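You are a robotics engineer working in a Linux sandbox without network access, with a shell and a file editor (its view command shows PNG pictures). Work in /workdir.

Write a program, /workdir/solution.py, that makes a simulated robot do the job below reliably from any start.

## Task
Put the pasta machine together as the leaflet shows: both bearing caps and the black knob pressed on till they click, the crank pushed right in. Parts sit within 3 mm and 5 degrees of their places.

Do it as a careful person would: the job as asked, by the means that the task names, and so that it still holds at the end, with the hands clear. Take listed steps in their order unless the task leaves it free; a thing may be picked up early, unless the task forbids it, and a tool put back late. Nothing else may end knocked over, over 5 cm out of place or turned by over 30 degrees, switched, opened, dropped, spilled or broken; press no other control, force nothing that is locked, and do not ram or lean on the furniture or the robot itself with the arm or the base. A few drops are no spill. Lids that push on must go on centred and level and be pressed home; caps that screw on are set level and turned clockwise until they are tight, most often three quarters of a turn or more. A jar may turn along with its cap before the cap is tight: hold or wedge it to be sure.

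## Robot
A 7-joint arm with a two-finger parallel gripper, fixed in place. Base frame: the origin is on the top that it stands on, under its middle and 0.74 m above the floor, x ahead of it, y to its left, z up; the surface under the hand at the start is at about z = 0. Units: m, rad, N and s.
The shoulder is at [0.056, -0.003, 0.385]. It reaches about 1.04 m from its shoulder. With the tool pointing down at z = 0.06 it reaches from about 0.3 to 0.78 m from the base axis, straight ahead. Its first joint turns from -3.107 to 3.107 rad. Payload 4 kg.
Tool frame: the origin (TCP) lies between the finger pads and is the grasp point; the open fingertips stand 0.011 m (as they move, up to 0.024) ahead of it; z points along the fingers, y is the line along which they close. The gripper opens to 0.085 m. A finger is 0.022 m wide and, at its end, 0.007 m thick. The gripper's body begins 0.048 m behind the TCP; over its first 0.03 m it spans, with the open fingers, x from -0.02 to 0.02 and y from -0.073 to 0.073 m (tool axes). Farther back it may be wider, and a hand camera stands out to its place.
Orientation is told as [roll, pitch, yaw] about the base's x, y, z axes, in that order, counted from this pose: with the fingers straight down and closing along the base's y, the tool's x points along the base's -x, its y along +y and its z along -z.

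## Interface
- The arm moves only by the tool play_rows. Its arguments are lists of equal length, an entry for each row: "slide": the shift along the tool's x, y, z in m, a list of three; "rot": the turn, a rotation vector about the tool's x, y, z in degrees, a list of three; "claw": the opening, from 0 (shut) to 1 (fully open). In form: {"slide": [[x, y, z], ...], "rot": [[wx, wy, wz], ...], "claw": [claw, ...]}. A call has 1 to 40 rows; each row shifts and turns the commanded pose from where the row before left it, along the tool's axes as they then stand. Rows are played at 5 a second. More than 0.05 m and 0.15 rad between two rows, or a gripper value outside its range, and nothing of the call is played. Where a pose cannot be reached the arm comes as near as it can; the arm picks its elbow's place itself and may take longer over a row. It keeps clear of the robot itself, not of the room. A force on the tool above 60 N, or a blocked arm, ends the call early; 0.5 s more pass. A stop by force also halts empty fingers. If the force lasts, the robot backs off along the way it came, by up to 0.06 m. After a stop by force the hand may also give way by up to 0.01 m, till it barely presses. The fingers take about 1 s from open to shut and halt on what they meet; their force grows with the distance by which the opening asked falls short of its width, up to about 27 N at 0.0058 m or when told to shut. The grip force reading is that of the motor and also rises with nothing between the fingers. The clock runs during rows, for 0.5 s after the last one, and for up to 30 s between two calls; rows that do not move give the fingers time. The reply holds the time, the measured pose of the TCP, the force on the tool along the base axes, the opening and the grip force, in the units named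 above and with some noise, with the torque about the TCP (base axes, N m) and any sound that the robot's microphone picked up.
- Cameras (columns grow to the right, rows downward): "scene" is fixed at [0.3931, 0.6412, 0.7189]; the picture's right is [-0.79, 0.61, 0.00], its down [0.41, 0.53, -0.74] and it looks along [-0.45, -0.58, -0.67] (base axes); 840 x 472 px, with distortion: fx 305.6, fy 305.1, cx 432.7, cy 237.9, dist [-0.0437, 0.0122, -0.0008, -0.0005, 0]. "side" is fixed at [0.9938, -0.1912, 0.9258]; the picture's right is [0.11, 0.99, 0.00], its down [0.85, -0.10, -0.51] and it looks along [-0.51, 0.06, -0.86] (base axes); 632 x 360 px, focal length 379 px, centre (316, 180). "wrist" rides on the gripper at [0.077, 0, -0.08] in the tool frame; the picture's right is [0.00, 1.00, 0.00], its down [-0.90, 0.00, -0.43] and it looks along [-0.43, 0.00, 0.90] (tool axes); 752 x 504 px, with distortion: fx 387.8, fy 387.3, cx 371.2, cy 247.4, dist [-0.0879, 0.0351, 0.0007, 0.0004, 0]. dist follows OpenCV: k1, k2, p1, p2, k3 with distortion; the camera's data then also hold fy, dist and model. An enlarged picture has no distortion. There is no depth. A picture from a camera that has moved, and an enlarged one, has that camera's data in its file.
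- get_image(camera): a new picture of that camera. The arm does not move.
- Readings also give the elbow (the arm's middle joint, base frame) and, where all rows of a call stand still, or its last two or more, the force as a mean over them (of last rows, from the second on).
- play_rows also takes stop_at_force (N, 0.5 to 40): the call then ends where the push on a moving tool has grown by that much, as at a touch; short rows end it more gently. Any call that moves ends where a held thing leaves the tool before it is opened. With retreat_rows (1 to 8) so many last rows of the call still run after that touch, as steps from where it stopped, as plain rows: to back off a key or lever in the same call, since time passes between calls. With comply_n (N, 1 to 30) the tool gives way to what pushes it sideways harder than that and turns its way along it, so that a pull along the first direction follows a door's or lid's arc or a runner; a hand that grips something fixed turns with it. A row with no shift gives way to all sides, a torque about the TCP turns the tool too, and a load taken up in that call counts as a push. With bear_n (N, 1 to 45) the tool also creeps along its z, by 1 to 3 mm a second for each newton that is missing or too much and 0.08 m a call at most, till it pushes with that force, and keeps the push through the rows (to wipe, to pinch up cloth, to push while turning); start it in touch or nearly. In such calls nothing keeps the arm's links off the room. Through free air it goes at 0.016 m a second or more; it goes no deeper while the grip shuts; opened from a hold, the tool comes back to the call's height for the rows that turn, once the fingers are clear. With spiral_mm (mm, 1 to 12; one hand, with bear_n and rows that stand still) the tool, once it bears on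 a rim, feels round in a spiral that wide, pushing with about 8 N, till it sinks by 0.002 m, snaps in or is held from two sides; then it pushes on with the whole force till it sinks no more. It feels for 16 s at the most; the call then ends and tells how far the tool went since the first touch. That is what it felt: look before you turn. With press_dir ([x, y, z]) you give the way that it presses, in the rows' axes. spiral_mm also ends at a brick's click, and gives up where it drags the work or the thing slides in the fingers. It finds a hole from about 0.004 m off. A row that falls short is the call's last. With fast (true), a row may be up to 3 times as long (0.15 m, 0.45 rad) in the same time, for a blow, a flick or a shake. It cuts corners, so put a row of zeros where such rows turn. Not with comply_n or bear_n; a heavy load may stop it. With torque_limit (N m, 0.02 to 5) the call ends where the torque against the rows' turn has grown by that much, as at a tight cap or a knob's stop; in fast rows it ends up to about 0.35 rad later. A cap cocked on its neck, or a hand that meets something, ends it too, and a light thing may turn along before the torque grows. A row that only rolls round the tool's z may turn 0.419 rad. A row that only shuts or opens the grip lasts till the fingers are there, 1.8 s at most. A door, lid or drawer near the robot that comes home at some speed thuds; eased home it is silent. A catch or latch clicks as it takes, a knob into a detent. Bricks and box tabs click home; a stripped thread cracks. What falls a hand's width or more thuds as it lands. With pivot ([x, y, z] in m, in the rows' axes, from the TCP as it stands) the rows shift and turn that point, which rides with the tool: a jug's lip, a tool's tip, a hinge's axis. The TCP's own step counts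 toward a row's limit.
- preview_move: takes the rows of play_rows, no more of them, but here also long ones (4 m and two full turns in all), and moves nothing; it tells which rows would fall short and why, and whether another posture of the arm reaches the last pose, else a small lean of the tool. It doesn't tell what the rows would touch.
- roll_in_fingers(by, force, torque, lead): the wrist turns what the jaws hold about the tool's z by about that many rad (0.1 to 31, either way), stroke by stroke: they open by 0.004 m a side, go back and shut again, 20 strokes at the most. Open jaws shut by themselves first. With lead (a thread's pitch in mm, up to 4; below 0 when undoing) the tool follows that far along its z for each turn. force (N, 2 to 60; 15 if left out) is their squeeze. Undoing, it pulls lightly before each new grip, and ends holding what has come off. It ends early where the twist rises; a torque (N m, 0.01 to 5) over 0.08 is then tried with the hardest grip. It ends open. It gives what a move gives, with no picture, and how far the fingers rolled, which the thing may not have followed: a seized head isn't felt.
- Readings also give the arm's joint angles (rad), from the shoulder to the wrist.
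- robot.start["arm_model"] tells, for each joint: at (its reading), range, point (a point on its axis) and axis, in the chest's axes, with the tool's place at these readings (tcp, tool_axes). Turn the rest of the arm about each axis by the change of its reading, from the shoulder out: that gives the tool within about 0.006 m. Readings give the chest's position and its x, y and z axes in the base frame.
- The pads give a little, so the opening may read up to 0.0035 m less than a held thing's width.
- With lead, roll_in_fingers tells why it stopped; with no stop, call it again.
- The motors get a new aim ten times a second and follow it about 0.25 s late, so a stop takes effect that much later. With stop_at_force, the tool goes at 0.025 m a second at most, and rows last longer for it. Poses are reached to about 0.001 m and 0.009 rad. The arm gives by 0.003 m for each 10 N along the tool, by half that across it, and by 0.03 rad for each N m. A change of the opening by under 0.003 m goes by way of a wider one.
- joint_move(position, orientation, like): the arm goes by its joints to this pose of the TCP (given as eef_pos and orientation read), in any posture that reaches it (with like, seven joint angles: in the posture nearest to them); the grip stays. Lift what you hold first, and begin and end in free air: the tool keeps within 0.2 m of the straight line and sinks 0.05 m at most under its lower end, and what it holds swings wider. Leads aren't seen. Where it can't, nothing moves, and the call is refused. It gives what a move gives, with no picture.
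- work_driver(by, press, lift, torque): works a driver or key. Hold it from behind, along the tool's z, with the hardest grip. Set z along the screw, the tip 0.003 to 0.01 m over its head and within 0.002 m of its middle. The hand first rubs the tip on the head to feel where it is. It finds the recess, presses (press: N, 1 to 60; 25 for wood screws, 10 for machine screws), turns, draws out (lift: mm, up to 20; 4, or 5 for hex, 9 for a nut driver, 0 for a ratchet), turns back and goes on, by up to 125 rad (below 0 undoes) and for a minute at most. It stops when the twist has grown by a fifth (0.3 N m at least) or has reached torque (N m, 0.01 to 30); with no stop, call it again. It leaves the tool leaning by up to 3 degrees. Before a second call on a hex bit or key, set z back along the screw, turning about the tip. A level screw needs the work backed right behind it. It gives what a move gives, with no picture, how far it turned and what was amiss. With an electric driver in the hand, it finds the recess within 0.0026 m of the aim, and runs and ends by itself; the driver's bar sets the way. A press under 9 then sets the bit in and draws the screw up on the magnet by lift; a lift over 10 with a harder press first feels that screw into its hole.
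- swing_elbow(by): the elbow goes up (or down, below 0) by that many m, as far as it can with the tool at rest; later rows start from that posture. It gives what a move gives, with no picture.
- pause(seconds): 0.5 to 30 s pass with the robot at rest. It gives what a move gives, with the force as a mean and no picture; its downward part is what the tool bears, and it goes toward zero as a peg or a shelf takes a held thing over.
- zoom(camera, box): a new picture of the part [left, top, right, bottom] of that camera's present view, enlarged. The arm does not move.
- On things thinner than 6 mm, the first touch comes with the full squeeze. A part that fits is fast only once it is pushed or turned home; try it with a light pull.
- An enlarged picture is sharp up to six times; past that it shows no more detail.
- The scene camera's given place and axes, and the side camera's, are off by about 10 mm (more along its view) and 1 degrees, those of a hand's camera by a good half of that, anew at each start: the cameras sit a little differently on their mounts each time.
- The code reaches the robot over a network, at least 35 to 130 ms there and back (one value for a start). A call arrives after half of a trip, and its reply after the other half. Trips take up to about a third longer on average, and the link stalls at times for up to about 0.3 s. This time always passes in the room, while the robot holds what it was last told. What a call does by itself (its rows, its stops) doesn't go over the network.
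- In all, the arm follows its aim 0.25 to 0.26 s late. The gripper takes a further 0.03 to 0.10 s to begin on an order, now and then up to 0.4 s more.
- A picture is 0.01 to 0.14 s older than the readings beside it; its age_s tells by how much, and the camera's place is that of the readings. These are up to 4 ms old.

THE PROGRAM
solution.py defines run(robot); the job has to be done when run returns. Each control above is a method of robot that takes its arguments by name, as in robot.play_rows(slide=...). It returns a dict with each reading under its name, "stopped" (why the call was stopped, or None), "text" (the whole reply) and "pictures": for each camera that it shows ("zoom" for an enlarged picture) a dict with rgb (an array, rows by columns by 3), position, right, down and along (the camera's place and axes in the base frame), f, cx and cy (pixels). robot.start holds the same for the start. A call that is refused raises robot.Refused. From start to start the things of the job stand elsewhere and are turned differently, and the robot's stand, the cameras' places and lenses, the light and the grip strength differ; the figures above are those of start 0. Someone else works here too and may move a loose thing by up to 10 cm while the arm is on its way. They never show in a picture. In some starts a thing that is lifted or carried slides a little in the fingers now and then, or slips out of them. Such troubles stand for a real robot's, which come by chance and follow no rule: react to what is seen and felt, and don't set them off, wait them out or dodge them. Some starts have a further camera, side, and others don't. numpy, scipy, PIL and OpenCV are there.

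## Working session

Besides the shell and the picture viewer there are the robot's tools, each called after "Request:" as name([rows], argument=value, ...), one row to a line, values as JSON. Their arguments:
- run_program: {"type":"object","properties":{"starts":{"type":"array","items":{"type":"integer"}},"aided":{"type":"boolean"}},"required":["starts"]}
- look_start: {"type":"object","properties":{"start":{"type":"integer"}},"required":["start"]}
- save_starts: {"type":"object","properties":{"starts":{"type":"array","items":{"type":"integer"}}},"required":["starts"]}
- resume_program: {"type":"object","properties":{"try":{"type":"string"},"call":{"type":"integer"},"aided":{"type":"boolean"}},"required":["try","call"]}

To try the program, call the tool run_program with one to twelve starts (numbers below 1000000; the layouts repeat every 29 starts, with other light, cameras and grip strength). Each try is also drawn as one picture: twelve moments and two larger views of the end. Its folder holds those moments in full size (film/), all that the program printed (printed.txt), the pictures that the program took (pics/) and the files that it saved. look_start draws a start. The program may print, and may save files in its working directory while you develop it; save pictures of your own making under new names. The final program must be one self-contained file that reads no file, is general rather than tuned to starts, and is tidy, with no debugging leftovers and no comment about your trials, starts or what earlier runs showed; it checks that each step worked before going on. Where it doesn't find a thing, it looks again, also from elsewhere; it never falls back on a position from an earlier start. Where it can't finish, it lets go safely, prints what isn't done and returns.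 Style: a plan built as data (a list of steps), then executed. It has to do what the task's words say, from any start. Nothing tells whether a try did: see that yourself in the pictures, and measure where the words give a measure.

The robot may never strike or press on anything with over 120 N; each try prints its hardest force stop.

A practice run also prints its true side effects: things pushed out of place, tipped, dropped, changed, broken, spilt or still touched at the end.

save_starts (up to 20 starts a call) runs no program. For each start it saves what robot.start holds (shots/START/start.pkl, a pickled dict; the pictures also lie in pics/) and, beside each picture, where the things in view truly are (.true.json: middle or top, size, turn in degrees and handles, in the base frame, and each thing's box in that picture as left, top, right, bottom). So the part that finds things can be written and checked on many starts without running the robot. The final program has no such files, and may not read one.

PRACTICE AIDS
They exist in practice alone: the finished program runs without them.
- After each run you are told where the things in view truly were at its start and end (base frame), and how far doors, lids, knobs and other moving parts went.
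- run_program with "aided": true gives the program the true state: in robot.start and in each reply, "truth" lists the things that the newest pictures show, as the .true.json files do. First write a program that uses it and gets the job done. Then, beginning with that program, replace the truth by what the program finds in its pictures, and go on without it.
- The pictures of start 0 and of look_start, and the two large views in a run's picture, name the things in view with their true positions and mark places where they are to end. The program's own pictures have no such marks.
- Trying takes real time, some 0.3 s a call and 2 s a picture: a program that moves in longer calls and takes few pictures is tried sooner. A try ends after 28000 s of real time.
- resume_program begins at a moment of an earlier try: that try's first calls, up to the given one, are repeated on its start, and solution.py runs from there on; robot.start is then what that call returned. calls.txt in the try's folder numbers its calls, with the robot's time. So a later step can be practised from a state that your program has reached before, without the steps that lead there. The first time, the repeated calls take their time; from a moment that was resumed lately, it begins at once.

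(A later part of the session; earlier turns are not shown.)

```bash
cd /workdir && cat build.sh && wc -l src/*.py dev/*.py && cat src/10_head.py src/20_shapes.py
```

```text
#!/bin/bash
cd /workdir/src
cat [1-7]*.py > /workdir/solution.py
for f in "$@"; do cat /workdir/dev/$f.py >> /workdir/solution.py; done
python3 -m py_compile /workdir/solution.py
    89 src/10_head.py
   217 src/20_shapes.py
   173 src/30_vision.py
   166 src/40_arm.py
   127 src/50_find.py
    73 src/60_plan.py
   134 src/65_hand.py
   408 src/70_job.py
    57 dev/base.py
    72 dev/dbg.py
    17 dev/e1.py
    36 dev/e2.py
    32 dev/e3.py
    73 dev/fitshape.py
    82 dev/geo.py
     1 dev/o.py
     8 dev/r.py
    75 dev/shapes.py
    35 dev/t1.py
    25 dev/t2.py
    14 dev/x1.py
  1914 total
"""Puts the pasta machine together in the order of its leaflet.

Things are found by matching models of their edges to the hand camera's pictures.
Poses are 4 x 4 matrices in metres; the models' dimensions are written in millimetres.
"""
import contextlib
import functools
import itertools
from dataclasses import dataclass

import cv2
import numpy as np
from numpy.linalg import inv, norm
from scipy.ndimage import convolve1d
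from scipy.spatial import ConvexHull, cKDTree
from scipy.spatial.transform import Rotation

MM = 1e-3
X, Y, Z = 0, 1, 2
UP = np.array([0.0, 0.0, 1.0])


class Trouble(Exception):
    """Something did not go as planned."""


class Slip(Trouble):
    """A held part has left the fingers."""


# ---------------------------------------------------------------- poses

def pose(place=(0, 0, 0), axes=np.eye(3)):
    T = np.eye(4)
    T[:3, :3], T[:3, 3] = axes, place
    return T


def shift(x=0.0, y=0.0, z=0.0):
    return pose(np.array([x, y, z]) * MM)


def turn(axis, degrees):
    return pose(axes=Rotation.from_rotvec(np.eye(3)[axis] * np.radians(degrees)).as_matrix())


def from_vector(v):
    """The pose with this shift and rotation vector, or a stack of such poses."""
    T = np.zeros((*v.shape[:-1], 4, 4))
    T[..., :3, :3], T[..., :3, 3], T[..., 3, 3] = Rotation.from_rotvec(v[..., 3:]).as_matrix(), v[..., :3], 1
    return T


def to_vector(T):
    return np.r_[T[:3, 3], Rotation.from_matrix(T[:3, :3]).as_rotvec()]


def carry(T, points):
    return points @ T[:3, :3].T + T[:3, 3]


def apart(A, B):
    """Distance in mm and angle in degrees between two poses."""
    v = to_vector(inv(A) @ B)
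    return norm(v[:3]) / MM, np.degrees(norm(v[3:]))


def between(A, B, share):
    v = to_vector(inv(A) @ B)
    return A @ from_vector(v * share)


def bearing(direction):
    return np.degrees(np.arctan2(direction[Y], direction[X]))


def flat(T):
    """The pose on the table that has the same place and heading."""
    return pose(T[:3, 3] * [1, 1, 0]) @ turn(Z, bearing(T[:3, X]))


def spread(x, y, z, roll, pitch, yaw):
    """Standard deviations of a pose, given in mm and degrees."""
    return np.r_[np.array([x, y, z]) * MM, np.radians([roll, pitch, yaw])]


def wrap(angle):
    return (angle + np.pi) % (2 * np.pi) - np.pi


# ---------------------------------------------------------------- shapes

def box(x0, x1, y0, y1, z0, z1, rounding=0.0):
    corners = np.array(list(itertools.product((x0, x1), (y0, y1), (z0, z1))), float)
    if not rounding:
        return corners
    fan = np.array([c for c in itertools.product(range(5), repeat=3) if sum(c) == 4], float)
    fan /= norm(fan, axis=1)[:, None]
    side = np.sign(corners - corners.mean(0))
    return (corners[:, None] + rounding * side[:, None] * (fan - 1)).reshape(-1, 3)


def ring(axis, a, b, at, radius):
    t = np.linspace(0, 2 * np.pi, 24, endpoint=False)
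    return np.insert(np.c_[a + radius * np.cos(t), b + radius * np.sin(t)], axis, at, axis=1)


def rod(axis, a, b, *profile):
    return np.vstack([ring(axis, a, b, at, radius) for at, radius in profile])


def both_ends(*solids):
    return [solid * [side, 1, 1] for solid in solids for side in (-1, 1)]


def both_sides(*solids):
    return [solid * [1, side, 1] for solid in solids for side in (-1, 1)]


def skin(solids, step=8.0):
    """Points over convex solids, for checking clearances."""
    points = []
    for solid in solids:
        corners = solid[::1 + len(solid) // 17]
        points += [np.linspace(a, b, int(norm(b - a) / step) + 2) for a, b in itertools.combinations(corners, 2)]
    points = np.vstack([*solids, *points])
    return points[np.unique(np.round(points / (step / 2)), axis=0, return_index=True)[1]] * MM


class Shape:
    """Convex solids, and outlines drawn on their faces, with all their edges. `painted` solids show the colour."""

    def __init__(self, colour, solids, outlines=(), painted=None, creased=True):
        self.colour, self.solids = colour, solids
        self.paint = skin([solid - np.clip(0.5 * (solid - solid.mean(0)), -5, 5) for solid in painted or solids])
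        self.planes, edges = [], []
        for index, points in enumerate(solids):
            hull = ConvexHull(points * MM)
            faces = hull.equations
            self.planes.append(faces[np.unique(faces.round(5), axis=0, return_index=True)[1]])
            for f, neighbours in enumerate(hull.neighbors):
                for corner, g in enumerate(neighbours):
                    if g > f and faces[f, :3] @ faces[g, :3] < 0.9999:
                        ends = hull.points[np.delete(hull.simplices[f], corner)]
                        edges.append((*ends, faces[f], faces[g], index))
        for points, normal in outlines:
            face = np.r_[normal, -points[0] @ normal * MM]
            edges += [(a * MM, b * MM, face, face, -1) for a, b in zip(points, np.roll(points, 1, 0))]
        self.start, self.end, self.left, self.right, self.owner = map(np.array, zip(*edges))
        self.sharp = creased & (np.sum(self.left[:, :3] * self.right[:, :3], 1) < 0.8) | (self.owner < 0)
        self.skin = skin(solids)
        self.boxes = np.array([[points.min(0), points.max(0)] for points in solids]) * MM
        self.corners = box(*np.c_[self.boxes[:, 0].min(0), self.boxes[:, 1].max(0)].ravel())

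    def hides(self, eye, points, owner=None):
        """Which of the points the shape hides from the eye, all in the shape's own axes."""
        rays = points - eye
        end = 1 - 0.4 * MM / norm(rays, axis=1)
        hidden = np.zeros(len(points), bool)
        for index, (planes, limits) in enumerate(zip(self.planes, self.boxes)):
            with np.errstate(divide='ignore', invalid='ignore'):
                slab = (limits[:, None] - eye) / rays
                near = np.flatnonzero(slab.min(0).max(1) < np.minimum(slab.max(0).min(1), end))
                if owner is not None:
                    near = near[owner[near] != index]
                slope = rays[near] @ planes[:, :3].T
                cut = -(planes @ np.r_[eye, 1] + 1e-5) / slope
            enter = np.where(slope < 0, cut, 0).max(1)
            leave = np.where(slope >= 0, cut, np.inf).min(1)
            hidden[near] |= enter < np.minimum(leave, end[near])
        return hidden

    def visible_edges(self, eye, step):
        """Points along the edges that the eye sees, their directions, and which are contours."""
        left, right = self.left @ np.r_[eye, 1] > 0, self.right @ np.r_[eye, 1] > 0
        seen = np.flatnonzero((left ^ right) | (left & right & self.sharp))
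        lengths = norm(self.end[seen] - self.start[seen], axis=1)
        total = np.cumsum(lengths)
        at = np.arange(step / 2, total[-1], step)
        i = np.searchsorted(total, at)
        edge = seen[i]
        along = (self.end[edge] - self.start[edge]) / lengths[i, None]
        points = self.end[edge] - along * (total[i] - at)[:, None]
        free = ~self.hides(eye, points, self.owner[edge])
        return points[free], along[free], (left ^ right)[edge][free]

    def distance(self, points, limit):
        """About how near the points come to the shape, up to `limit`."""
        points = points[np.all((points > self.corners[0] - limit) & (points < self.corners[-1] + limit), 1)]
        for planes, (low, high) in zip(self.planes, self.boxes):
            outside = np.maximum(low - points, points - high)
            to_box = norm(np.maximum(outside, 0), axis=1) + np.minimum(outside.max(1), 0)
            near = to_box < limit
            if near.any():
                limit = min(limit, np.maximum(to_box[near], (points[near] @ planes[:, :3].T + planes[:, 3]).max(1)).min())
        return limit


def frame_shape():
    """The origin is on the table between the cheeks; +x is the crank's side and -y the front."""
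    red = [box(-142.7, -100.4, -21.8, 21.8, 50, 94.6, 4),
           *both_ends(box(76.3, 92, -35.8, 35.8, 10.1, 65.9), box(76.3, 92, -8.1, 8.1, 65.9, 114.7),
                      *both_sides(box(76.3, 92, 18.9, 35.8, 65.9, 114.7)), box(91.9, 100.9, -37.6, 37.6, 9.9, 114.7, 2.7))]
    steel = [box(-104.8, 104.8, -99.6, 59.6, 0, 10.1, 2.1), *both_sides(box(-59.6, 59.6, 29.1, 32.9, 9, 11.8, 1.3)),
             rod(Z, -125, 0, (94.6, 3.9), (105, 3.9), (106.6, 3.1)), rod(X, -13.5, 95, (100.9, 13), (124.3, 13), (125, 11.8)),
             *both_ends(box(79.5, 98.8, -83.8, -35.8, 52.9, 65), rod(Z, 89, -72, (65, 3.9), (80.7, 3.9), (82.9, 2.8)))]
    label = np.array([[-44.9, -93, 10.1], [44.9, -93, 10.1], [44.9, -77.2, 10.1], [-44.9, -77.2, 10.1]])
    return Shape('red', red + steel, [(label, UP), (ring(X, -13.5, 95, 125, 5.2), np.eye(3)[X])], painted=red)


def tray_shape():
    def level(z, radius):
        corner = ring(Z, 0, 0, z, radius)[:7] + [68.3, 22.5, 0]
        return np.vstack([corner, corner[::-1] * [-1, 1, 1], corner * [-1, -1, 1], corner[::-1] * [1, -1, 1]])
    body = np.vstack([level(0, 2.4), level(0.9, 4.3), level(2.8, 5.3), level(18.7, 5.3), level(19.7, 4.7)])
    return Shape('green', [body], [(level(19.7, 2.9), UP)])


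def scraper_shape():
    blade = np.vstack([box(-74, 74, -8, 8, 0, 10), box(-74, 74, -2.4, 2.4, 0, 16.4)])
    block = np.vstack([box(76.6, 90.8, -4.8, 4.8, 1.5, 23.9), box(76.6, 90.8, -3.4, 3.4, 0, 1.5)])
    return Shape('pale', [blade, box(-76.6, 76.6, -4.5, 4.5, 1.5, 13.8), *both_ends(block)])


def roller_shape():
    return Shape('pale', [rod(X, 0, 0, (-74.6, 12.5), (74.6, 12.5)),
                          *both_ends(rod(X, 0, 0, (74.6, 4.9), (88.9, 4.9), (90.8, 3.9)))])


def cap_shape():
    leg = np.vstack([box(-7, 7, 8.8, 18.2, 2.9, 13.9), box(-7, 7, 10, 16.9, 0, 2.9)])
    return Shape('black', [box(-7.6, 7.6, -26.8, 26.8, 13.9, 29.9, 1.3), *both_sides(leg),
                           rod(Z, 0, 0, (29.9, 3.8), (39.8, 3.8), (41.9, 2.6))])


def hopper_shape():
    slope = ((17.9, 0), (26.9, 45.9))
    side = np.array([[x, y - wall, z] for x in (-69.1, 69.1) for y, z in slope for wall in (0, 2.7)])
    end = np.array([[x, y * s, z] for x in (69.1, 71.9) for y, z in slope for s in (-1, 1)])
    holes = [(hole, UP) for hole in both_ends(ring(Z, 84.1, 0, 23.7, 4.5))]
    return Shape('pale', [*both_sides(side), *both_ends(end, box(71.9, 95, -12, 12, 18.2, 23.7))], holes)


def lid_shape():
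    return Shape('orange', [box(-72.8, 72.8, -27.7, 27.7, 7.2, 10.4), box(-67.5, 67.5, -20.6, 20.6, 0, 7.2),
                            rod(Z, 0, 0, (10.4, 7.7), (17.2, 7.7)),
                            rod(Z, 0, 0, (17.2, 7.7), (19.6, 10.9), (30.6, 10.9), (32, 10.2))])


def noodle_shape():
    holes = [(hole, UP) for hole in both_ends(ring(Z, 88.9, 0, 32.5, 4.6))]
    red = both_ends(box(66.5, 74.8, -23.7, 23.7, 0, 50.6, 2.8))
    steel = [box(-66.5, 66.5, -21.3, 21.3, 0, 35.8), *both_sides(box(-67, 67, 21.3, 24, 0, 44.5)),
             *both_ends(box(74.8, 99.8, -10.9, 10.9, 25, 32.5))]
    return Shape('red', red + steel, holes, painted=both_ends(box(66.5, 74.8, -23.7, 23.7, 40, 50.6)))


def crank_shape():
    """The tip is at the origin, the shaft lies along +x and the arm along +y."""
    def bend(x, y, start):
        angles = np.linspace(start, start + 90, 5)
        return np.vstack([carry(pose((x, y, 0)) @ turn(Z, angle), ring(Y, 5.2, 0, 0, 4.9)) for angle in angles])
    steel = [rod(X, 0, 0, (0, 3.9), (0.9, 4.9), (54, 4.9)), rod(Y, 55.8, 0, (2, 4.9), (66, 4.9)),
             rod(X, 67.9, 0, (58, 4.9), (69, 4.9)), bend(50.6, 5.2, -90), bend(61, 62.7, 90)]
    handle = rod(X, 67.9, 0, (68.4, 7.8), (101.6, 11), (124.2, 9.1), (125.6, 7.8))
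    return Shape('pale', [*steel, handle], painted=steel, creased=False)


def knob_shape():
    return Shape('black', [rod(Z, 0, 0, (0, 16), (18.4, 16), (19.6, 15.3))])


def leaflet_shape():
    """A card that leans back on a prop; the origin is the middle of its foot."""
    def strip(x0, x1, low, high):
        return np.array([[x, 153 * up + back, 265 * up] for x in (x0, x1) for up in (low, high) for back in (0, 2)])
    prism = np.array([[x, y, z] for x in (-210, 210) for y, z in ((0, 0), (153, 265), (193, 0))])
    return Shape('pale', [prism], painted=[strip(-210, 210, 0, 0.04), *both_ends(strip(195, 210, 0, 1))])


def stand_shape():
    """The robot's own foot, plate and pole."""
    return Shape('black', [box(-96, 118, -134, 218, 66, 98), rod(Z, 0, 40, (0, 110), (66, 110)),
                           rod(Z, 60, 0, (98, 50), (440, 50)), rod(Z, -56, 178, (98, 32), (1200, 32))])


def finger_reach(gap):
    """How far the fingertips stand ahead of the TCP at this opening; both in mm."""
    return min(24.0, np.sqrt(57 ** 2 - (gap / 2 - 5) ** 2) - 32)


def hand_solids(gap):
    """The fingers with their linkage, the hand's body, its camera and the wrist, in tool axes."""
    def slab(half_width, *outline):
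        return np.array([[x, y, z] for x in (-half_width, half_width) for y, z in outline])
    y, tip = gap / 2, finger_reach(gap)
    finger = slab(11, (y, tip), (y + 7, tip), (y + 13, tip - 30), (y + 13, tip - 38), (y, tip - 38))
    knuckle = slab(14, (y, tip - 38), (y + 15, tip - 34), (y + 32, tip - 48), (y + 32, tip - 57))
    outer = slab(17, (y + 19, tip - 51), (y + 32, tip - 51), (69, tip - 97), (55, tip - 106))
    inner = slab(19.5, (y + 2, tip - 42), (y + 13, tip - 42), (19, -78), (7, -78))
    return [*both_sides(finger, knuckle, outer, inner), box(-30, 30, -40, 40, -110, -63),
            box(-60, -30, -21, 21, -122, -76), box(66, 100, -18, 18, -110, -74),
            box(40, 92, -46, 46, -172, -140), rod(Z, 0, 0, (-350, 47), (-110, 45))]
```

```bash
cd /workdir && cat src/30_vision.py
```

```text
# ---------------------------------------------------------------- matching shapes to pictures

CAMERA_AT, CAMERA_TILT = np.array([77, 0, -80]) * MM, 25.4

# How far a pose may be off: in the axes of the table, of the hand, and of a part's seat.
STANDING_STILL, ON_TABLE = spread(1, 1, 0.05, 0.01, 0.01, 0.4), spread(6, 6, 0.2, 0.1, 0.1, 4)
HELD_STILL, IN_HAND = spread(0.5, 0.5, 0.3, 0.4, 0.3, 0.4), spread(5, 0.7, 5, 1.5, 8, 1.5)
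SITTING, ASKEW = spread(1, 1, 1, 1, 1, 1), spread(4, 4, 6, 4, 4, 4)


class Picture:
    """A picture with its camera. For the hand's camera, `mount` corrects the stated pose."""

    def __init__(self, data, tool=None, gap=85, mount=np.eye(4)):
        u, _, v = np.linalg.svd(np.array([data['right'], data['down'], data['along']]).T)
        self.stated = pose(data['position'] if tool is None else carry(tool, CAMERA_AT), u @ v)
        self.pose = self.stated @ mount
        self.focal = np.array([data['f'], data.get('fy', data['f'])])
        self.centre = np.array([data['cx'], data['cy']]) - 0.5
        self.distortion = data.get('dist', np.zeros(5))
        self.rgb = np.asarray(data['rgb'])
        self.size = np.array(self.rgb.shape[1::-1])
        self.tones = cv2.GaussianBlur(np.sqrt(self.rgb.astype(np.float32) * 255), (0, 0), 0.8)
        self.free = np.zeros(self.rgb.shape[:2], np.uint8)
        self.free[3:-3, 3:-3] = 1
        for solid in hand_solids(gap)[:8] if tool is not None else ():
            self.blank(carry(tool, solid * MM))

    @property
    def eye(self):
        return self.pose[:3, 3]

    def project(self, points):
        q = (points - self.eye) @ self.pose[:3, :3]
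        x, y = np.moveaxis(q[..., :2] / np.maximum(q[..., 2:], MM), -1, 0)
        k1, k2, p1, p2, k3 = self.distortion
        r = np.minimum(x * x + y * y, 2.5)
        gain = 1 + r * (k1 + r * (k2 + r * k3))
        bent = np.stack([x * gain + 2 * p1 * x * y + p2 * (r + 2 * x * x),
                         y * gain + 2 * p2 * x * y + p1 * (r + 2 * y * y)], -1)
        return np.clip(bent * self.focal + self.centre, -5000, 5000)

    def blank(self, corners):
        """Leaves out the part of the picture that a convex solid covers."""
        outline = cv2.convexHull(self.project(corners).astype(np.int32))
        cv2.fillConvexPoly(self.free, outline, 0)
        cv2.polylines(self.free, [outline], True, 0, 13)

    def cover(self, shape, T):
        """The pixels that a shape at this pose covers."""
        mask = np.zeros_like(self.free)
        for solid in shape.solids:
            corners = carry(T, solid * MM)
            if ((corners - self.eye) @ self.pose[:3, 2]).min() > 0.02:
                cv2.fillConvexPoly(mask, cv2.convexHull(np.rint(self.project(corners)).astype(np.int32)), 1)
        return mask

    def lookup(self, image, pixels, *layer):
        u = np.clip(np.rint(pixels).astype(int), 0, self.size - 1)
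        return image[(*layer, u[..., 1], u[..., 0])]

    def edges_across(self, pixels, normals, reach):
        """Clearness and exact offset of the edges met at each half pixel along the normals."""
        steps = np.arange(-reach - 1, reach + 1.01, 0.5)
        profile = 0
        for side in (-2, -1, 0, 1, 2):
            line = pixels + side * normals[:, ::-1] * [-1, 1]
            at = (line[:, None] + steps[:, None] * normals[:, None]).astype(np.float32)
            profile = profile + cv2.remap(self.tones, at, None, cv2.INTER_LINEAR, borderMode=cv2.BORDER_REPLICATE) / 5
        slope = norm(profile[:, 2:] - profile[:, :-2], axis=2)
        before, here, after = slope[:, :-2], slope[:, 1:-1], slope[:, 2:]
        strength = np.where((here >= before) & (here > after), here, 0) ** 2
        beside = 0.25 * (before - after) / np.minimum(before - 2 * here + after, -1e-6)
        return strength / (strength + 6 ** 2), steps[2:-2] + np.clip(beside, -0.25, 0.25)


def outline_in(picture, shape, T, others, step):
    """The shape's edge points that are in plain view, in base axes."""
    points, along, contour = shape.visible_edges(carry(inv(T), picture.eye), step)
    points, along = carry(T, points), along @ T[:3, :3].T
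    seen = picture.lookup(picture.free, picture.project(points)) > 0
    for other, where in others:
        back = inv(where)
        seen[seen] = ~other.hides(carry(back, picture.eye), carry(back, points[seen]))
    if seen.sum() < 10:
        raise Trouble('it is out of sight')
    return points[seen], along[seen], contour[seen]


class Match:
    """The edges that a picture shows within `reach` pixels of where a shape's edges should be."""

    def __init__(self, picture, shape, T, others, reach):
        scale = picture.focal[0] / norm(picture.eye - carry(T, shape.corners.mean(0)))
        self.points, along, contour = outline_in(picture, shape, T, others, 5 / scale)
        self.worth = np.where(contour, 1, 0.4)
        pixels = picture.project(self.points)
        gradient = np.stack([picture.project(self.points + 1e-5 * axis) - pixels for axis in np.eye(3)], 2) / 1e-5
        tangent = np.einsum('nij,nj->ni', gradient, along)
        normal = tangent[:, ::-1] * [-1, 1] / (norm(tangent, axis=1)[:, None] + 1e-9)
        self.pull = np.einsum('ni,nij->nj', normal, gradient)
        self.clear, self.offsets = picture.edges_across(pixels, normal, reach)
        self.hit = ((self.clear > 0.2) & (np.abs(self.offsets) < max(1.2, 0.5 * MM * scale))).any(1)
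        self.support = np.average(self.hit, weights=self.worth)

    def backing(self, axes):
        """The support by the edges that fix a shift along x, or along y, whichever is less."""
        weights = self.worth[:, None] * (self.pull @ axes[:3, :2]) ** 2
        return (self.hit @ weights / weights.sum(0)).min()

    def rows(self, axes):
        """How far each edge point moves in the picture as the shape shifts along and turns about these axes."""
        return np.c_[self.pull @ axes[:3, :3], np.cross(self.points - axes[:3, 3], self.pull) @ axes[:3, :3]]


def align(matches, rows, doubt, state, trials, blurs):
    """The step that best lays the edge points on edges, reached from each of the trial steps."""
    clear, offsets, worth = (np.concatenate([getattr(m, key) for m in matches]) for key in ('clear', 'offsets', 'worth'))
    point, middle = np.arange(len(rows)), clear.shape[1] // 2
    for blur in blurs:
        kernel = np.exp(-0.5 * (np.arange(-6 * int(blur + 1), 6 * int(blur + 1) + 1) / (2 * blur)) ** 2)
        mass, moment = (convolve1d(a, kernel, axis=1, mode='constant') for a in (clear, clear * offsets))
        for _ in range(5):
            at = np.clip(np.rint(2 * trials @ rows.T).astype(int) + middle, 0, 2 * middle)
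            found = mass[point, at] + 1e-9
            weight = worth * found / (found + 0.3) / (1 + blur) ** 2
            normal = (rows.T * weight[:, None]) @ rows + np.diag(doubt ** -2.0)
            pull = (weight * moment[point, at] / found) @ rows - state / doubt ** 2
            trials = np.linalg.solve(normal, pull[..., None])[..., 0]
    fitness = np.log(found + 0.3) @ worth - 2 * np.sum(((state + trials) / doubt) ** 2, 1)
    return trials[np.argmax(fitness)]


def refine(pictures, shape, T, others, axes, doubt, wide=True):
    """Moves the pose, within `doubt` about the given axes, till the edges match. Gives pose and support."""
    random, change = np.random.default_rng(0), np.eye(4)
    rounds = [(40, 80, 1.0, (4, 2.5, 1.5)), (14, 30, 0.3, (2.5, 1.5, 1))] if wide else []
    for reach, count, share, blurs in rounds + [(6, 1, 0, (1.5, 1)), (4, 1, 0, (1, 0.7))]:
        matches = [Match(picture, shape, axes @ change @ inv(axes) @ T, others, reach) for picture in pictures]
        trials = random.normal(size=(count, 6)) * doubt * share
        trials[0] = 0
        rows = np.vstack([match.rows(axes) for match in matches])
        change = from_vector(align(matches, rows, doubt, to_vector(change), trials, blurs)) @ change
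    return axes @ change @ inv(axes) @ T, np.mean([match.support for match in matches])


def confirm(pictures, shape, T, others, axes, little, much):
    """The pose refined within `little` doubt, unless one within `much` doubt fits clearly better."""
    near, near_support = refine(pictures, shape, T, others, axes, little, wide=False)
    far, far_support = refine(pictures, shape, T, others, axes, much)
    note('confirm', near_support, to_vector(inv(axes) @ near @ inv(T) @ axes), far_support, to_vector(inv(axes) @ far @ inv(T) @ axes))
    return (far, far_support) if far_support > near_support + 0.06 else (near, near_support)


def calibrate(pictures, shape, T, others, mount):
    """Finds the pose of a shape on the table and the hand camera's true mount from several views."""
    poses = [refine([picture], shape, T, others, T, spread(7, 7, 7, 0.7, 0.7, 1.2))[0] for picture in pictures]
    doubt = np.r_[spread(20, 20, 0.1, 0.01, 0.01, 5), spread(5, 5, 8, 0.6, 0.6, 0.6)]
    for _ in range(4):
        matches = [Match(picture, shape, own, others, 5) for picture, own in zip(pictures, poses)]
        rows = np.vstack([np.c_[match.rows(T), -match.rows(picture.pose)] for picture, match in zip(pictures, matches)])
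        state = np.r_[T[2, 3] * UP, np.cross(UP, -T[2, :3]), to_vector(mount)]
        if poses[0] is T:
            step = align(matches, rows, doubt, state, np.zeros((1, 12)), (1.5, 1, 0.7))
        else:
            offsets = np.concatenate([match.rows(T) @ to_vector(inv(T) @ own) for match, own in zip(matches, poses)])
            step = np.linalg.solve(rows.T @ rows + np.diag(doubt ** -2.0), rows.T @ offsets - state / doubt ** 2)
        T, mount = T @ from_vector(step[:6]), mount @ from_vector(step[6:])
        poses = [T] * len(pictures)
        for picture in pictures:
            picture.pose = picture.stated @ mount
    return T, mount, min(match.support for match in matches)
```

```bash
cd /workdir && cat src/40_arm.py src/50_find.py
```

```text
# ---------------------------------------------------------------- the arm

SHOULDER = np.array([0.06, 0.0, 0.385])
UPPER_ARM, FOREARM, WRIST_TO_TCP = 0.4208, 0.3143, 0.3095
WRIST_RANGE = (0.256, 0.722)
STRAIGHT_WRIST = 0.2
JOINT_RANGE = np.array([[-2.6, 2.6], [-0.25, 2.0], [0.1, 2.5], [-1.9, 1.9], [-STRAIGHT_WRIST, 1.95], [-2.95, 2.95]])
TOOL_DOWN = turn(X, 180)


def wrist_of(T):
    return T[:3, 3] - WRIST_TO_TCP * T[:3, 2]


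def joints_for(T):
    """The six joint angles that reach a tool pose with the elbow straight up."""
    x, y, z = wrist_of(T) - SHOULDER
    span = np.clip(norm([x, y, z]), 0.2, UPPER_ARM + FOREARM - 1e-4)
    elbow = np.arccos((span ** 2 - UPPER_ARM ** 2 - FOREARM ** 2) / (2 * UPPER_ARM * FOREARM))
    lean = np.arctan2(np.hypot(x, y), z) - np.arctan2(FOREARM * np.sin(elbow), UPPER_ARM + FOREARM * np.cos(elbow))
    heading = np.arctan2(y, x)
    W = Rotation.from_euler('ZY', [heading, lean + elbow]).as_matrix().T @ T[:3, :3]
    twist, bend, roll = np.arctan2(W[1, 2], W[0, 2]), np.arccos(np.clip(W[2, 2], -1, 1)), np.arctan2(-W[2, 1], W[2, 0])
    if bend < STRAIGHT_WRIST and abs(twist) > np.pi / 2:
        twist, bend, roll = wrap(twist + np.pi), -bend, wrap(roll + np.pi)
    return np.array([heading, lean, elbow, twist, bend, roll])


def tool_at(joints):
    heading, lean, elbow, twist, bend, roll = np.degrees(joints)
    return (pose(SHOULDER) @ turn(Z, heading) @ turn(Y, lean) @ pose(UP * UPPER_ARM) @ turn(Y, elbow)
            @ pose(UP * FOREARM) @ turn(Z, twist) @ turn(Y, bend) @ turn(Z, roll + 180) @ pose(UP * WRIST_TO_TCP))


def reachable(T):
    joints = joints_for(T)
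    twist, bend, roll = joints[3:]
    return (WRIST_RANGE[0] <= norm(wrist_of(T) - SHOULDER) <= WRIST_RANGE[1]
            and np.all((JOINT_RANGE[:, 0] <= joints) & (joints <= JOINT_RANGE[:, 1]))
            and (bend > STRAIGHT_WRIST or abs(twist + roll) < JOINT_RANGE[5, 1]))


def within_reach(T):
    return reachable(T) and reachable(pose(UP * 0.05) @ T)


def strain(T):
    """How awkward the wrist's posture is."""
    twist, bend, roll = joints_for(T)[3:]
    return abs(roll) / 3 + (max(0, abs(twist) - 1) if bend > STRAIGHT_WRIST else 0.8 + 2 * (STRAIGHT_WRIST - bend))


def raised(T, height):
    """The pose lifted to at least this height, and drawn in or pushed out to stay within reach."""
    T = pose(UP * max(0.0, height - T[2, 3])) @ T
    x, y, z = wrist_of(T) - SHOULDER
    near, far = np.sqrt(np.maximum(np.square(WRIST_RANGE) - z * z, 0.04))
    return pose(np.array([x, y, 0]) * (np.clip(np.hypot(x, y), near + 1e-4, far - 1e-4) / np.hypot(x, y) - 1)) @ T


def straight(A, B, step=20.0, angle=6.0):
    """Poses from A to B along a line, at most `step` mm and `angle` degrees apart."""
    distance, turned = apart(A, B)
    count = int(np.ceil(max(distance / step, turned / angle, 1e-6)))
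    return [between(A, B, (i + 1) / count) for i in range(count)]


def swung(A, B):
    """Poses from A to B as the joints turn evenly, easing in and out."""
    a, b = joints_for(A), joints_for(B)
    coarse = [tool_at(a + (b - a) * share) for share in np.linspace(0, 1, 9)]
    length = np.sum([apart(p, q) for p, q in zip(coarse, coarse[1:])], 0)
    count = int(max(length[0] / 26, length[1] / 5, np.abs(b - a).max() / 0.1)) + 2
    shares = np.linspace(0, 1, count + 1)[1:-1]
    return [tool_at(a + (b - a) * (s - 0.08 * np.sin(2 * np.pi * s))) for s in shares] + [B]


class Arm:
    """Plays poses as rows and keeps track of the pose that was last commanded."""

    def __init__(self, robot):
        self.robot, self.clicked = robot, False
        self.read(robot.start)
        self.aim = self.tool
        self.claw = 1.0

    def read(self, reply):
        self.reply = reply
        self.tool = pose(reply['eef_pos'], Rotation.from_euler('xyz', reply['orientation']).as_matrix()) @ turn(Y, 180)
        self.gap = reply['finger_gap'] / MM
        self.listen(reply)

    def listen(self, reply):
        self.clicked |= any('heard' in line and 'snap' in line for line in reply['text'].splitlines())

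    def call(self, control, **arguments):
        try:
            self.read(getattr(self.robot, control)(**arguments))
        except self.robot.Refused as refusal:
            raise Trouble(f'the robot refused: {refusal}') from None
        if self.reply['stopped']:
            self.aim = self.tool
            if 'left the tool' in self.reply['stopped']:
                raise Slip('it slipped out of the fingers')
        return bool(self.reply['stopped'])

    def play(self, path, **options):
        """Follows the poses. Tells whether the arm was stopped on the way."""
        poses = []
        for T in path:
            poses += straight(poses[-1] if poses else self.aim, T, 45, 8)
        for first in range(0, len(poses), 40):
            part = poses[first:first + 40]
            steps = np.array([to_vector(inv(a) @ b) for a, b in zip([self.aim, *part], part)])
            if self.call('play_rows', slide=steps[:, :3].tolist(), rot=np.degrees(steps[:, 3:]).tolist(),
                         claw=[self.claw] * len(part), **options):
                return True
            self.aim = part[-1]
        return False

    def go(self, path):
        if self.play(path):
            raise Trouble('the arm was ' + self.reply['stopped'].split(';')[0])
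        if apart(self.tool, self.aim)[0] > 12:
            self.aim = self.tool
            raise Trouble('the arm fell short')

    def feel(self, goal, pace, force):
        """Goes straight to the goal, `pace` mm a row. Tells whether a touch stopped it."""
        return self.play(straight(self.aim, goal, pace, 1), stop_at_force=force)

    def settle(self, T, tolerance=0.5, tries=4):
        """Goes to a pose close by and nudges the tool till it is there."""
        self.go(straight(self.aim, T, 8, 3))
        for _ in range(tries):
            distance, angle = apart(self.tool, T)
            if distance < tolerance and angle < 0.6 * tolerance:
                break
            self.aim = between(self.aim, self.tool, 0.7)
            self.go([T])

    def swing(self, path):
        """Follows a long path in stages, as the elbow strays sideways whenever the hand leans."""
        leans = [np.prod(np.sin(joints_for(T)[3:5])) for T in path]
        first = 0
        for end in range(1, len(path) + 1):
            if end == len(path) or abs(leans[end] - leans[first]) > 0.2:
                self.go(path[first:end])
                self.raise_elbow()
                first = end

    def raise_elbow(self):
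        outward, elbow = wrist_of(self.tool) - SHOULDER, self.reply['elbow'] - SHOULDER
        if abs(np.cross(outward, elbow)[Z]) > 0.08 * norm(outward[:2]):
            note('elbow', np.cross(outward, elbow)[Z] / norm(outward[:2]), np.array(self.reply['joint angles']))
            self.call('swing_elbow', by=0.3)
            note('raised', np.array(self.reply['joint angles']), to_vector(inv(self.aim) @ self.tool), self.reply['text'])
            self.aim = self.tool

    def fingers(self, gap):
        claw = float(np.clip(gap / 85, 0, 1))
        if claw != self.claw:
            self.claw = claw
            self.play([self.aim])



# ---------------------------------------------------------------- finding things on the table

CELL, MARGIN = 4 * MM, 70
CELLS = np.stack(np.meshgrid(np.arange(-0.1, 1.0, CELL), np.arange(-0.8, 0.8, CELL), 0, indexing='ij'), -1)[:, :, 0]
ROUGHLY_ON_TABLE = spread(4, 4, 1, 0.2, 0.2, 3)


def chroma(picture):
    """Logarithms of red over green, of blue over green, and of green."""
    red, green, blue = np.moveaxis(np.log(cv2.GaussianBlur(picture.rgb.astype(np.float32), (0, 0), 0.7) + 4), 2, 0)
    return np.dstack([red - green, blue - green, green])


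def table_tint(picture):
    """The colour of the table before the robot, against which all other colours are told."""
    places = np.array([carry(pose(SHOULDER * [1, 1, 0]) @ turn(Z, bearing), np.array([distance, 0, 0]))
                       for distance in np.linspace(0.15, 0.35, 12) for bearing in range(-40, 40, 2)])
    pixels = picture.project(places)
    return np.median(picture.lookup(chroma(picture), pixels[picture.lookup(picture.free, pixels) > 0]), 0)[:2]


def colour_masks(picture, tint):
    """How surely each pixel has each of the parts' colours, from -1 to 1."""
    red, blue, light = np.moveaxis(chroma(picture) - np.float32([*tint, 0]), 2, 0)
    wood = (np.hypot(red, blue) < 0.07) & (picture.free > 0)
    light = light - np.median(light[wood] if wood.sum() > 2000 else light)
    grey = np.minimum(blue - red - 0.19, red + 0.38) / 0.06
    margins = {'pale': np.minimum(grey, (light + 0.55) / 0.15), 'black': np.minimum(grey, (-0.25 - light) / 0.15),
               'green': (-0.33 - red) / 0.08, 'red': np.minimum(red - 0.3, red + 2 * blue - 0.3) / 0.1,
               'orange': np.minimum(red - blue - 0.17, 0.6 - red - 2 * blue) / 0.06}
    return {colour: np.clip(margin, -1, 1) for colour, margin in margins.items()}


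def paint_and_halo(shape, rest):
    """Points that show the colour of a thing lying this way, and points just beside it that do not."""
    paint, bulk = carry(rest, shape.paint), carry(rest, shape.skin)
    beside = bulk[:, None] + ring(Z, 0, 0, 0, 8)[::3] * MM
    beside = beside[cKDTree(bulk[:, :2]).query(beside[..., :2])[0] > 6 * MM]
    beside = beside[cKDTree(paint).query(beside)[0] < 20 * MM]
    random = np.random.default_rng(0)
    return random.permutation(paint)[:120], random.permutation(beside)[:120]


class Survey:
    """Finds things in some pictures of the table, leaving out what is already accounted for."""

    def __init__(self, pictures, tint, known):
        self.pictures, self.known = pictures, []
        self.masks = {picture: colour_masks(picture, tint) for picture in pictures}
        self.open = {picture: picture.free.copy() for picture in pictures}
        self.pixels, self.layers = {}, {}
        for shape, T in known:
            self.account_for(shape, T)

    def account_for(self, shape, T):
        self.known.append((shape, T))
        self.layers.clear()
        for picture in self.pictures:
            self.open[picture][picture.cover(shape, T) > 0] = 0

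    def layer(self, colour, level):
        """For each cell at this level above the table, how surely the pictures show the colour there."""
        if level not in self.pixels:
            self.pixels[level] = [np.float32(picture.project(CELLS + UP * level * CELL)) for picture in self.pictures]
        if (colour, level) not in self.layers:
            votes, voters = 0, 1e-3
            for picture, pixels in zip(self.pictures, self.pixels[level]):
                seen = cv2.remap(self.open[picture], pixels, None, cv2.INTER_NEAREST)
                votes += seen * cv2.remap(self.masks[picture][colour], pixels, None, cv2.INTER_LINEAR)
                voters += seen
            self.layers[colour, level] = np.pad(np.float32(votes / voters), MARGIN)
        return self.layers[colour, level]

    def guesses(self, shape, rest, span):
        """The few poses in which the thing would cover its colour best."""
        def mean(points, yaw):
            cells = np.rint(carry(turn(Z, yaw), points) / CELL).astype(int) + [MARGIN, MARGIN, 0]
            return sum(self.layer(shape.colour, level)[i:i + rows, j:j + columns] for i, j, level in cells) / len(cells)
        rows, columns = CELLS.shape[:2]
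        paint, halo = paint_and_halo(shape, rest)
        yaws = np.arange(0, span, max(3, 0.7 / norm(np.ptp(paint[:, :2], axis=0))))
        scores = np.array([mean(paint, yaw) for yaw in yaws])
        scores = np.where(scores > 0.2, scores - [mean(halo, yaw) for yaw in yaws], 0)
        for _ in range(4):
            k, i, j = np.unravel_index(scores.argmax(), scores.shape)
            if scores[k, i, j] > 0.4:
                yield pose(CELLS[i, j]) @ turn(Z, yaws[k]) @ rest
            scores[np.abs(wrap(np.radians(yaws - yaws[k]) * 360 / span)) < 0.5, max(i - 4, 0):i + 5, max(j - 4, 0):j + 5] = 0

    def showing(self, shape, T):
        """The pictures in which a good part of the thing is in view."""
        paint = carry(T, shape.paint)
        pictures = [p for p in self.pictures if p.lookup(self.open[p], p.project(paint)).mean() > 0.3]
        if not pictures:
            raise Trouble('it is out of sight')
        return pictures

    def likeness(self, shape, T):
        """How well the pictures show the thing's colour and its outline at this pose, each from 0 to 1."""
        colours, edges = [], []
        for picture in self.showing(shape, T):
            pixels = picture.project(carry(T, shape.paint))
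            pixels = pixels[picture.lookup(self.open[picture], pixels) > 0]
            colours.append(picture.lookup(self.masks[picture][shape.colour], pixels) > -0.3)
            match = Match(picture, shape, T, self.known, 4)
            inside = cv2.erode(picture.cover(shape, T), np.ones((5, 5), np.uint8))
            edges.append(match.hit[picture.lookup(inside, picture.project(match.points)) == 0])
        return np.concatenate(colours).mean(), np.concatenate(edges).mean()

    def find(self, shape, rests=(np.eye(4),), span=360):
        """Where the thing lies, in one of its ways of resting, or None."""
        best, found = 1.4, None
        for rank, rest in enumerate(rests):
            for T in self.guesses(shape, rest, span):
                with contextlib.suppress(Trouble):
                    pictures, middle = self.showing(shape, T), pose(carry(T, shape.corners.mean(0)))
                    T = refine(pictures, shape, T, self.known, middle, ROUGHLY_ON_TABLE)[0]
                    colour, outline = self.likeness(shape, T)
                    merit = colour + outline - 0.15 / len(pictures) - 0.05 * rank
                    if merit > best and min(colour, outline) > 0.5:
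                        best, found = merit, flat(T @ inv(rest)) @ rest
        note('find', shape.colour, best, found)
        if found is not None:
            self.account_for(shape, found)
        return found
```

```bash
cd /workdir && cat src/60_plan.py src/65_hand.py
```

```text
# ---------------------------------------------------------------- the plan

EITHER_END = turn(Z, 0), turn(Z, 180)


@dataclass(frozen=True, eq=False)
class Kind:
    """A sort of part: how it looks, how it may lie, and how the fingers hold it."""
    name: str
    shape: Shape
    width: float                   # between the pads, mm
    hold: tuple                    # middle of the patch that the pads press on, mm
    depth: float                   # how far below that the fingertips may go, mm
    tilt: float = 15               # the tilt of the hand that shows the held part best, degrees
    sides: tuple = EITHER_END      # the sides from which the hand may take it
    offsets: tuple = (0,)          # other holds along the part, mm
    lift: float = 10               # how far it is lifted straight off the table, mm
    rests: tuple = (np.eye(4),)    # how it lies ready on the table, then how else it may lie there
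    twins: tuple = (0, 180)        # turns about its z that leave it looking the same, degrees
    spin: int = None               # the axis about which its turn does not matter


@dataclass(frozen=True, eq=False)
class Step:
    title: str
    kind: Kind
    seat: np.ndarray               # the part's place in the frame's axes
    gates: tuple                   # how far from there it enters narrow places, mm
    slack: float = 8               # how far the fingers open there, mm
    leans: tuple = (np.eye(4),)    # how it may be held against that place when the fingers let go
    way: tuple = (0, 0, 1)         # the side that it comes from
    press: tuple = None            # finger gap and height for pressing on it, mm
    clicks: bool = False


ALL_ROUND = tuple(range(0, 360, 30))
CRANK_LYING = shift(z=5.1) @ turn(Y, -4.8) @ turn(X, -2.4)
CRANK_OVERTURNED = shift(z=5.1) @ turn(Y, -4.8) @ turn(X, 182.4)
TRAY = Kind('crumb tray', tray_shape(), 56, (0, 0, 15), 7, offsets=(0, 6, 12))
SCRAPER = Kind('scraper', scraper_shape(), 16, (0, 0, 6), 4.5, tilt=5, offsets=(5,))
ROLLER = Kind('steel roller', roller_shape(), 25, (0, 0, 0), 7, tilt=10, lift=20,
              rests=(shift(z=20.2), shift(z=12.5)), spin=X)
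CAP = Kind('bearing cap', cap_shape(), 54, (0, 0, 23), 6.5, tilt=0)
HOPPER = Kind('hopper', hopper_shape(), 54, (0, 0, 45), 18)
LID = Kind('hopper lid', lid_shape(), 21.8, (0, 0, 25), 12, tilt=10)
NOODLE = Kind('noodle attachment', noodle_shape(), 48, (0, 0, 37), 8)
CRANK = Kind('crank', crank_shape(), 10, (35, 0, 0), 6, tilt=0, sides=(*EITHER_END, turn(X, 180), turn(Y, 180)),
             rests=(CRANK_LYING, CRANK_OVERTURNED), twins=(0,))
KNOB = Kind('gap knob', knob_shape(), 32, (0, 0, 12), 7, tilt=0, sides=tuple(turn(Z, yaw) for yaw in ALL_ROUND),
            twins=ALL_ROUND, spin=Z)
PLAINEST_FIRST = TRAY, LID, NOODLE, HOPPER, ROLLER, SCRAPER, KNOB, CAP, CRANK

ON_PIN_TIPS = shift(z=27 + 12) @ turn(X, 19) @ shift(z=-27)
ARM_RAISED = tuple(shift(x=6) @ turn(X, side * angle) for angle in (90, 75, 60, 45) for side in (1, -1))
PLAN = [
    Step('crumb tray between the rails', TRAY, shift(0, 0, 10.1), (105, 3)),
    Step('rear scraper into its slots', SCRAPER, shift(0, 13.5, 65.9), (49,), slack=6, press=(0, 16.4)),
    Step('front scraper into its slots', SCRAPER, shift(0, -13.5, 65.9), (49,), slack=4, press=(0, 16.4)),
    Step('rear roller into its slots', ROLLER, shift(0, 13.5, 95), (32,), slack=6, press=(0, 12.5)),
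    Step('front roller into its slots', ROLLER, shift(0, -13.5, 95), (32,), slack=5, press=(0, 12.5),
         leans=(turn(X, 48), turn(X, 55))),
    Step('left bearing cap on till it clicks', CAP, shift(-84.1, 0, 100.9), (13.5,), press=(30, 30), clicks=True),
    Step('right bearing cap on till it clicks', CAP, shift(84.1, 0, 100.9), (13.5,), press=(30, 30), clicks=True),
    Step('hopper onto the pins of the caps', HOPPER, shift(0, 0, 113), (12,)),
    Step('lid onto the hopper', LID, shift(0, 0, 152.2), (7,), press=(0, 32)),
    Step('noodle attachment onto the front pins', NOODLE, shift(0, -72, 40), (6,), slack=6, press=(0, 37),
         leans=(ON_PIN_TIPS,)),
    Step('crank right into its socket', CRANK, shift(101, -13.5, 95) @ turn(X, -90), (18,), way=(1, 0, 0),
         leans=ARM_RAISED),
    Step('knob on till it clicks', KNOB, shift(-125, 0, 94.6), (12,), press=(0, 19.6), clicks=True),
]


# ---------------------------------------------------------------- moving among the things

FRAME, LEAFLET, STAND = frame_shape(), leaflet_shape(), stand_shape()
ROOM_BEHIND = 0.27
HEIGHTS = (0.0, 0.09, 0.12, 0.15, 0.18, 0.21, 0.24, 0.28, 0.33, 0.40)
SIDESTEPS = [np.eye(4)] + [turn(Z, way) @ shift(x=far) @ turn(Z, -way)
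                           for far in (10, 20, 35, 50, 70) for way in range(0, 360, 45)]


@dataclass(eq=False)
class Part:
    kind: Kind
    pose: np.ndarray


class Bench:
    """What is known to be where: the frame, the leaflet, the loose parts, and the steps whose parts are fitted."""

    def __init__(self):
        self.frame = self.leaflet = None
        self.loose, self.fitted = [], []

    def things(self, *without):
        placed = [(FRAME, FRAME, self.frame), (LEAFLET, LEAFLET, self.leaflet), (STAND, STAND, np.eye(4))]
        placed += [(part, part.kind.shape, part.pose) for part in self.loose]
        placed += [(step, step.kind.shape, self.frame @ step.seat) for step in self.fitted]
        return [(shape, T) for thing, shape, T in placed if T is not None and thing not in without]

    def clearance(self, points, *without):
        """How far the points stay from the table, the wall behind it and the things on it, in mm up to 30."""
        lowest = points[:, Z].min()
        least = min(lowest + 5 * MM * (lowest > 0), 30 * MM)
        if self.frame is not None:
            least = min(least, ROOM_BEHIND - ((points - SHOULDER) @ self.frame[:3, Y]).max())
        for shape, T in self.things(*without):
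            margin = 8 * MM if shape is LEAFLET else 0
            least = shape.distance(carry(inv(T), points), least + margin) - margin
        return least / MM

    def hand_room(self, tool, gap, *without):
        return self.clearance(carry(tool, hand_skin(round(gap))), *without)


@functools.cache
def hand_skin(gap):
    return skin(hand_solids(gap))


def view_of(target, heading, tilt, distance):
    """The tool pose whose camera looks at the target, standing on its `heading` side."""
    return (pose(target) @ turn(Z, heading) @ TOOL_DOWN @ turn(Y, tilt - CAMERA_TILT) @ shift(z=-distance)
            @ turn(Y, CAMERA_TILT) @ pose(-CAMERA_AT))


class Hand(Arm):
    """The arm with its camera and the part that it holds, keeping clear of what is on the bench."""

    def __init__(self, robot, bench):
        super().__init__(robot)
        self.bench, self.mount = bench, np.eye(4)
        self.held = self.in_hand = None

    def photo(self):
        reply = self.robot.get_image(camera='wrist')
        self.listen(reply)
        return Picture(reply['pictures']['wrist'], self.tool, self.gap, self.mount)

    def room(self, tool):
        room = self.bench.hand_room(tool, self.gap)
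        if self.held:
            room = min(room, self.bench.clearance(carry(tool @ self.in_hand, self.held.kind.shape.skin)))
        return room

    def keeps(self, room, path):
        return all(self.room(T) >= room for T in path)

    def way_out(self, start):
        """The nearest pose beside this one from which the hand can rise, and the room that it has on the way."""
        here = self.room(start)
        for room in (8, min(here, 8) - 2, min(here, 8) - 4):
            for aside in SIDESTEPS:
                beside = aside @ start
                if (self.keeps(room, straight(beside, raised(beside, 0.28), 10))
                        and self.keeps(min(room, here - 1), straight(start, beside, 5))
                        and reachable(beside) >= reachable(start)):
                    return beside, room
        return start, -np.inf

    def travel(self, goal):
        """Goes up, across and down to the goal, as low as is safely clear of everything."""
        if self.room(goal) < -3:
            raise Trouble('there is no room for the hand')
        (leave, leaving), (arrive, arriving) = self.way_out(self.aim), self.way_out(goal)
        for height in HEIGHTS:
            a, b = raised(leave, height), raised(arrive, height)
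            up, across, down = straight(leave, a), swung(a, b), straight(b, arrive)
            low = min(T[Z, 3] for T in across) < 0.06 and apart(a, b)[0] > 30
            if not low and self.keeps(15, [a, *across]) and self.keeps(leaving, up[:-1]) and self.keeps(arriving, down[:-1]):
                note('travel', height, len(across), (leave - self.aim)[:3, 3] / MM, leaving, (arrive - goal)[:3, 3] / MM, arriving)
                self.swing(straight(self.aim, leave, 8) + up + across + down + straight(arrive, goal, 8))
                return
        raise Trouble('there is no clear way')

    def shift_by(self, offset, pace=8):
        self.go(straight(self.aim, pose(offset * MM) @ self.aim, pace))

    def look_from(self, views):
        """A picture from the first of these tool poses that the open hand can take."""
        for T in views:
            if reachable(T) and self.bench.hand_room(T, 85) > 15:
                self.travel(T)
                self.fingers(85)
                return self.photo()
        raise Trouble('there is no place to look from')

    def look_at_held(self):
        """Takes a picture and brings the pose of the part in the fingers up to date, if enough of it shows."""
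        picture, kind, before = self.photo(), self.held.kind, self.tool @ self.in_hand
        axes = pose(carry(before, np.array(kind.hold) * MM), self.tool[:3, :3])
        with contextlib.suppress(Trouble):
            found, support = confirm([picture], kind.shape, before, self.bench.things(), axes, HELD_STILL, IN_HAND)
            note('held', Part(kind, found), picture, support, to_vector(inv(axes) @ found @ inv(before) @ axes), self.gap, self.reply['contact_force'])
            if support > 0.35:
                self.in_hand = inv(self.tool) @ found
        return picture

    def let_go(self, slack):
        """Opens the fingers a little and draws them off."""
        self.fingers(self.held.kind.width + slack)
        note('open', self.gap, self.reply['contact_force'], self.reply['text'])
        self.held = None
        self.shift_by(-20 * self.aim[:3, Z], 7)
```

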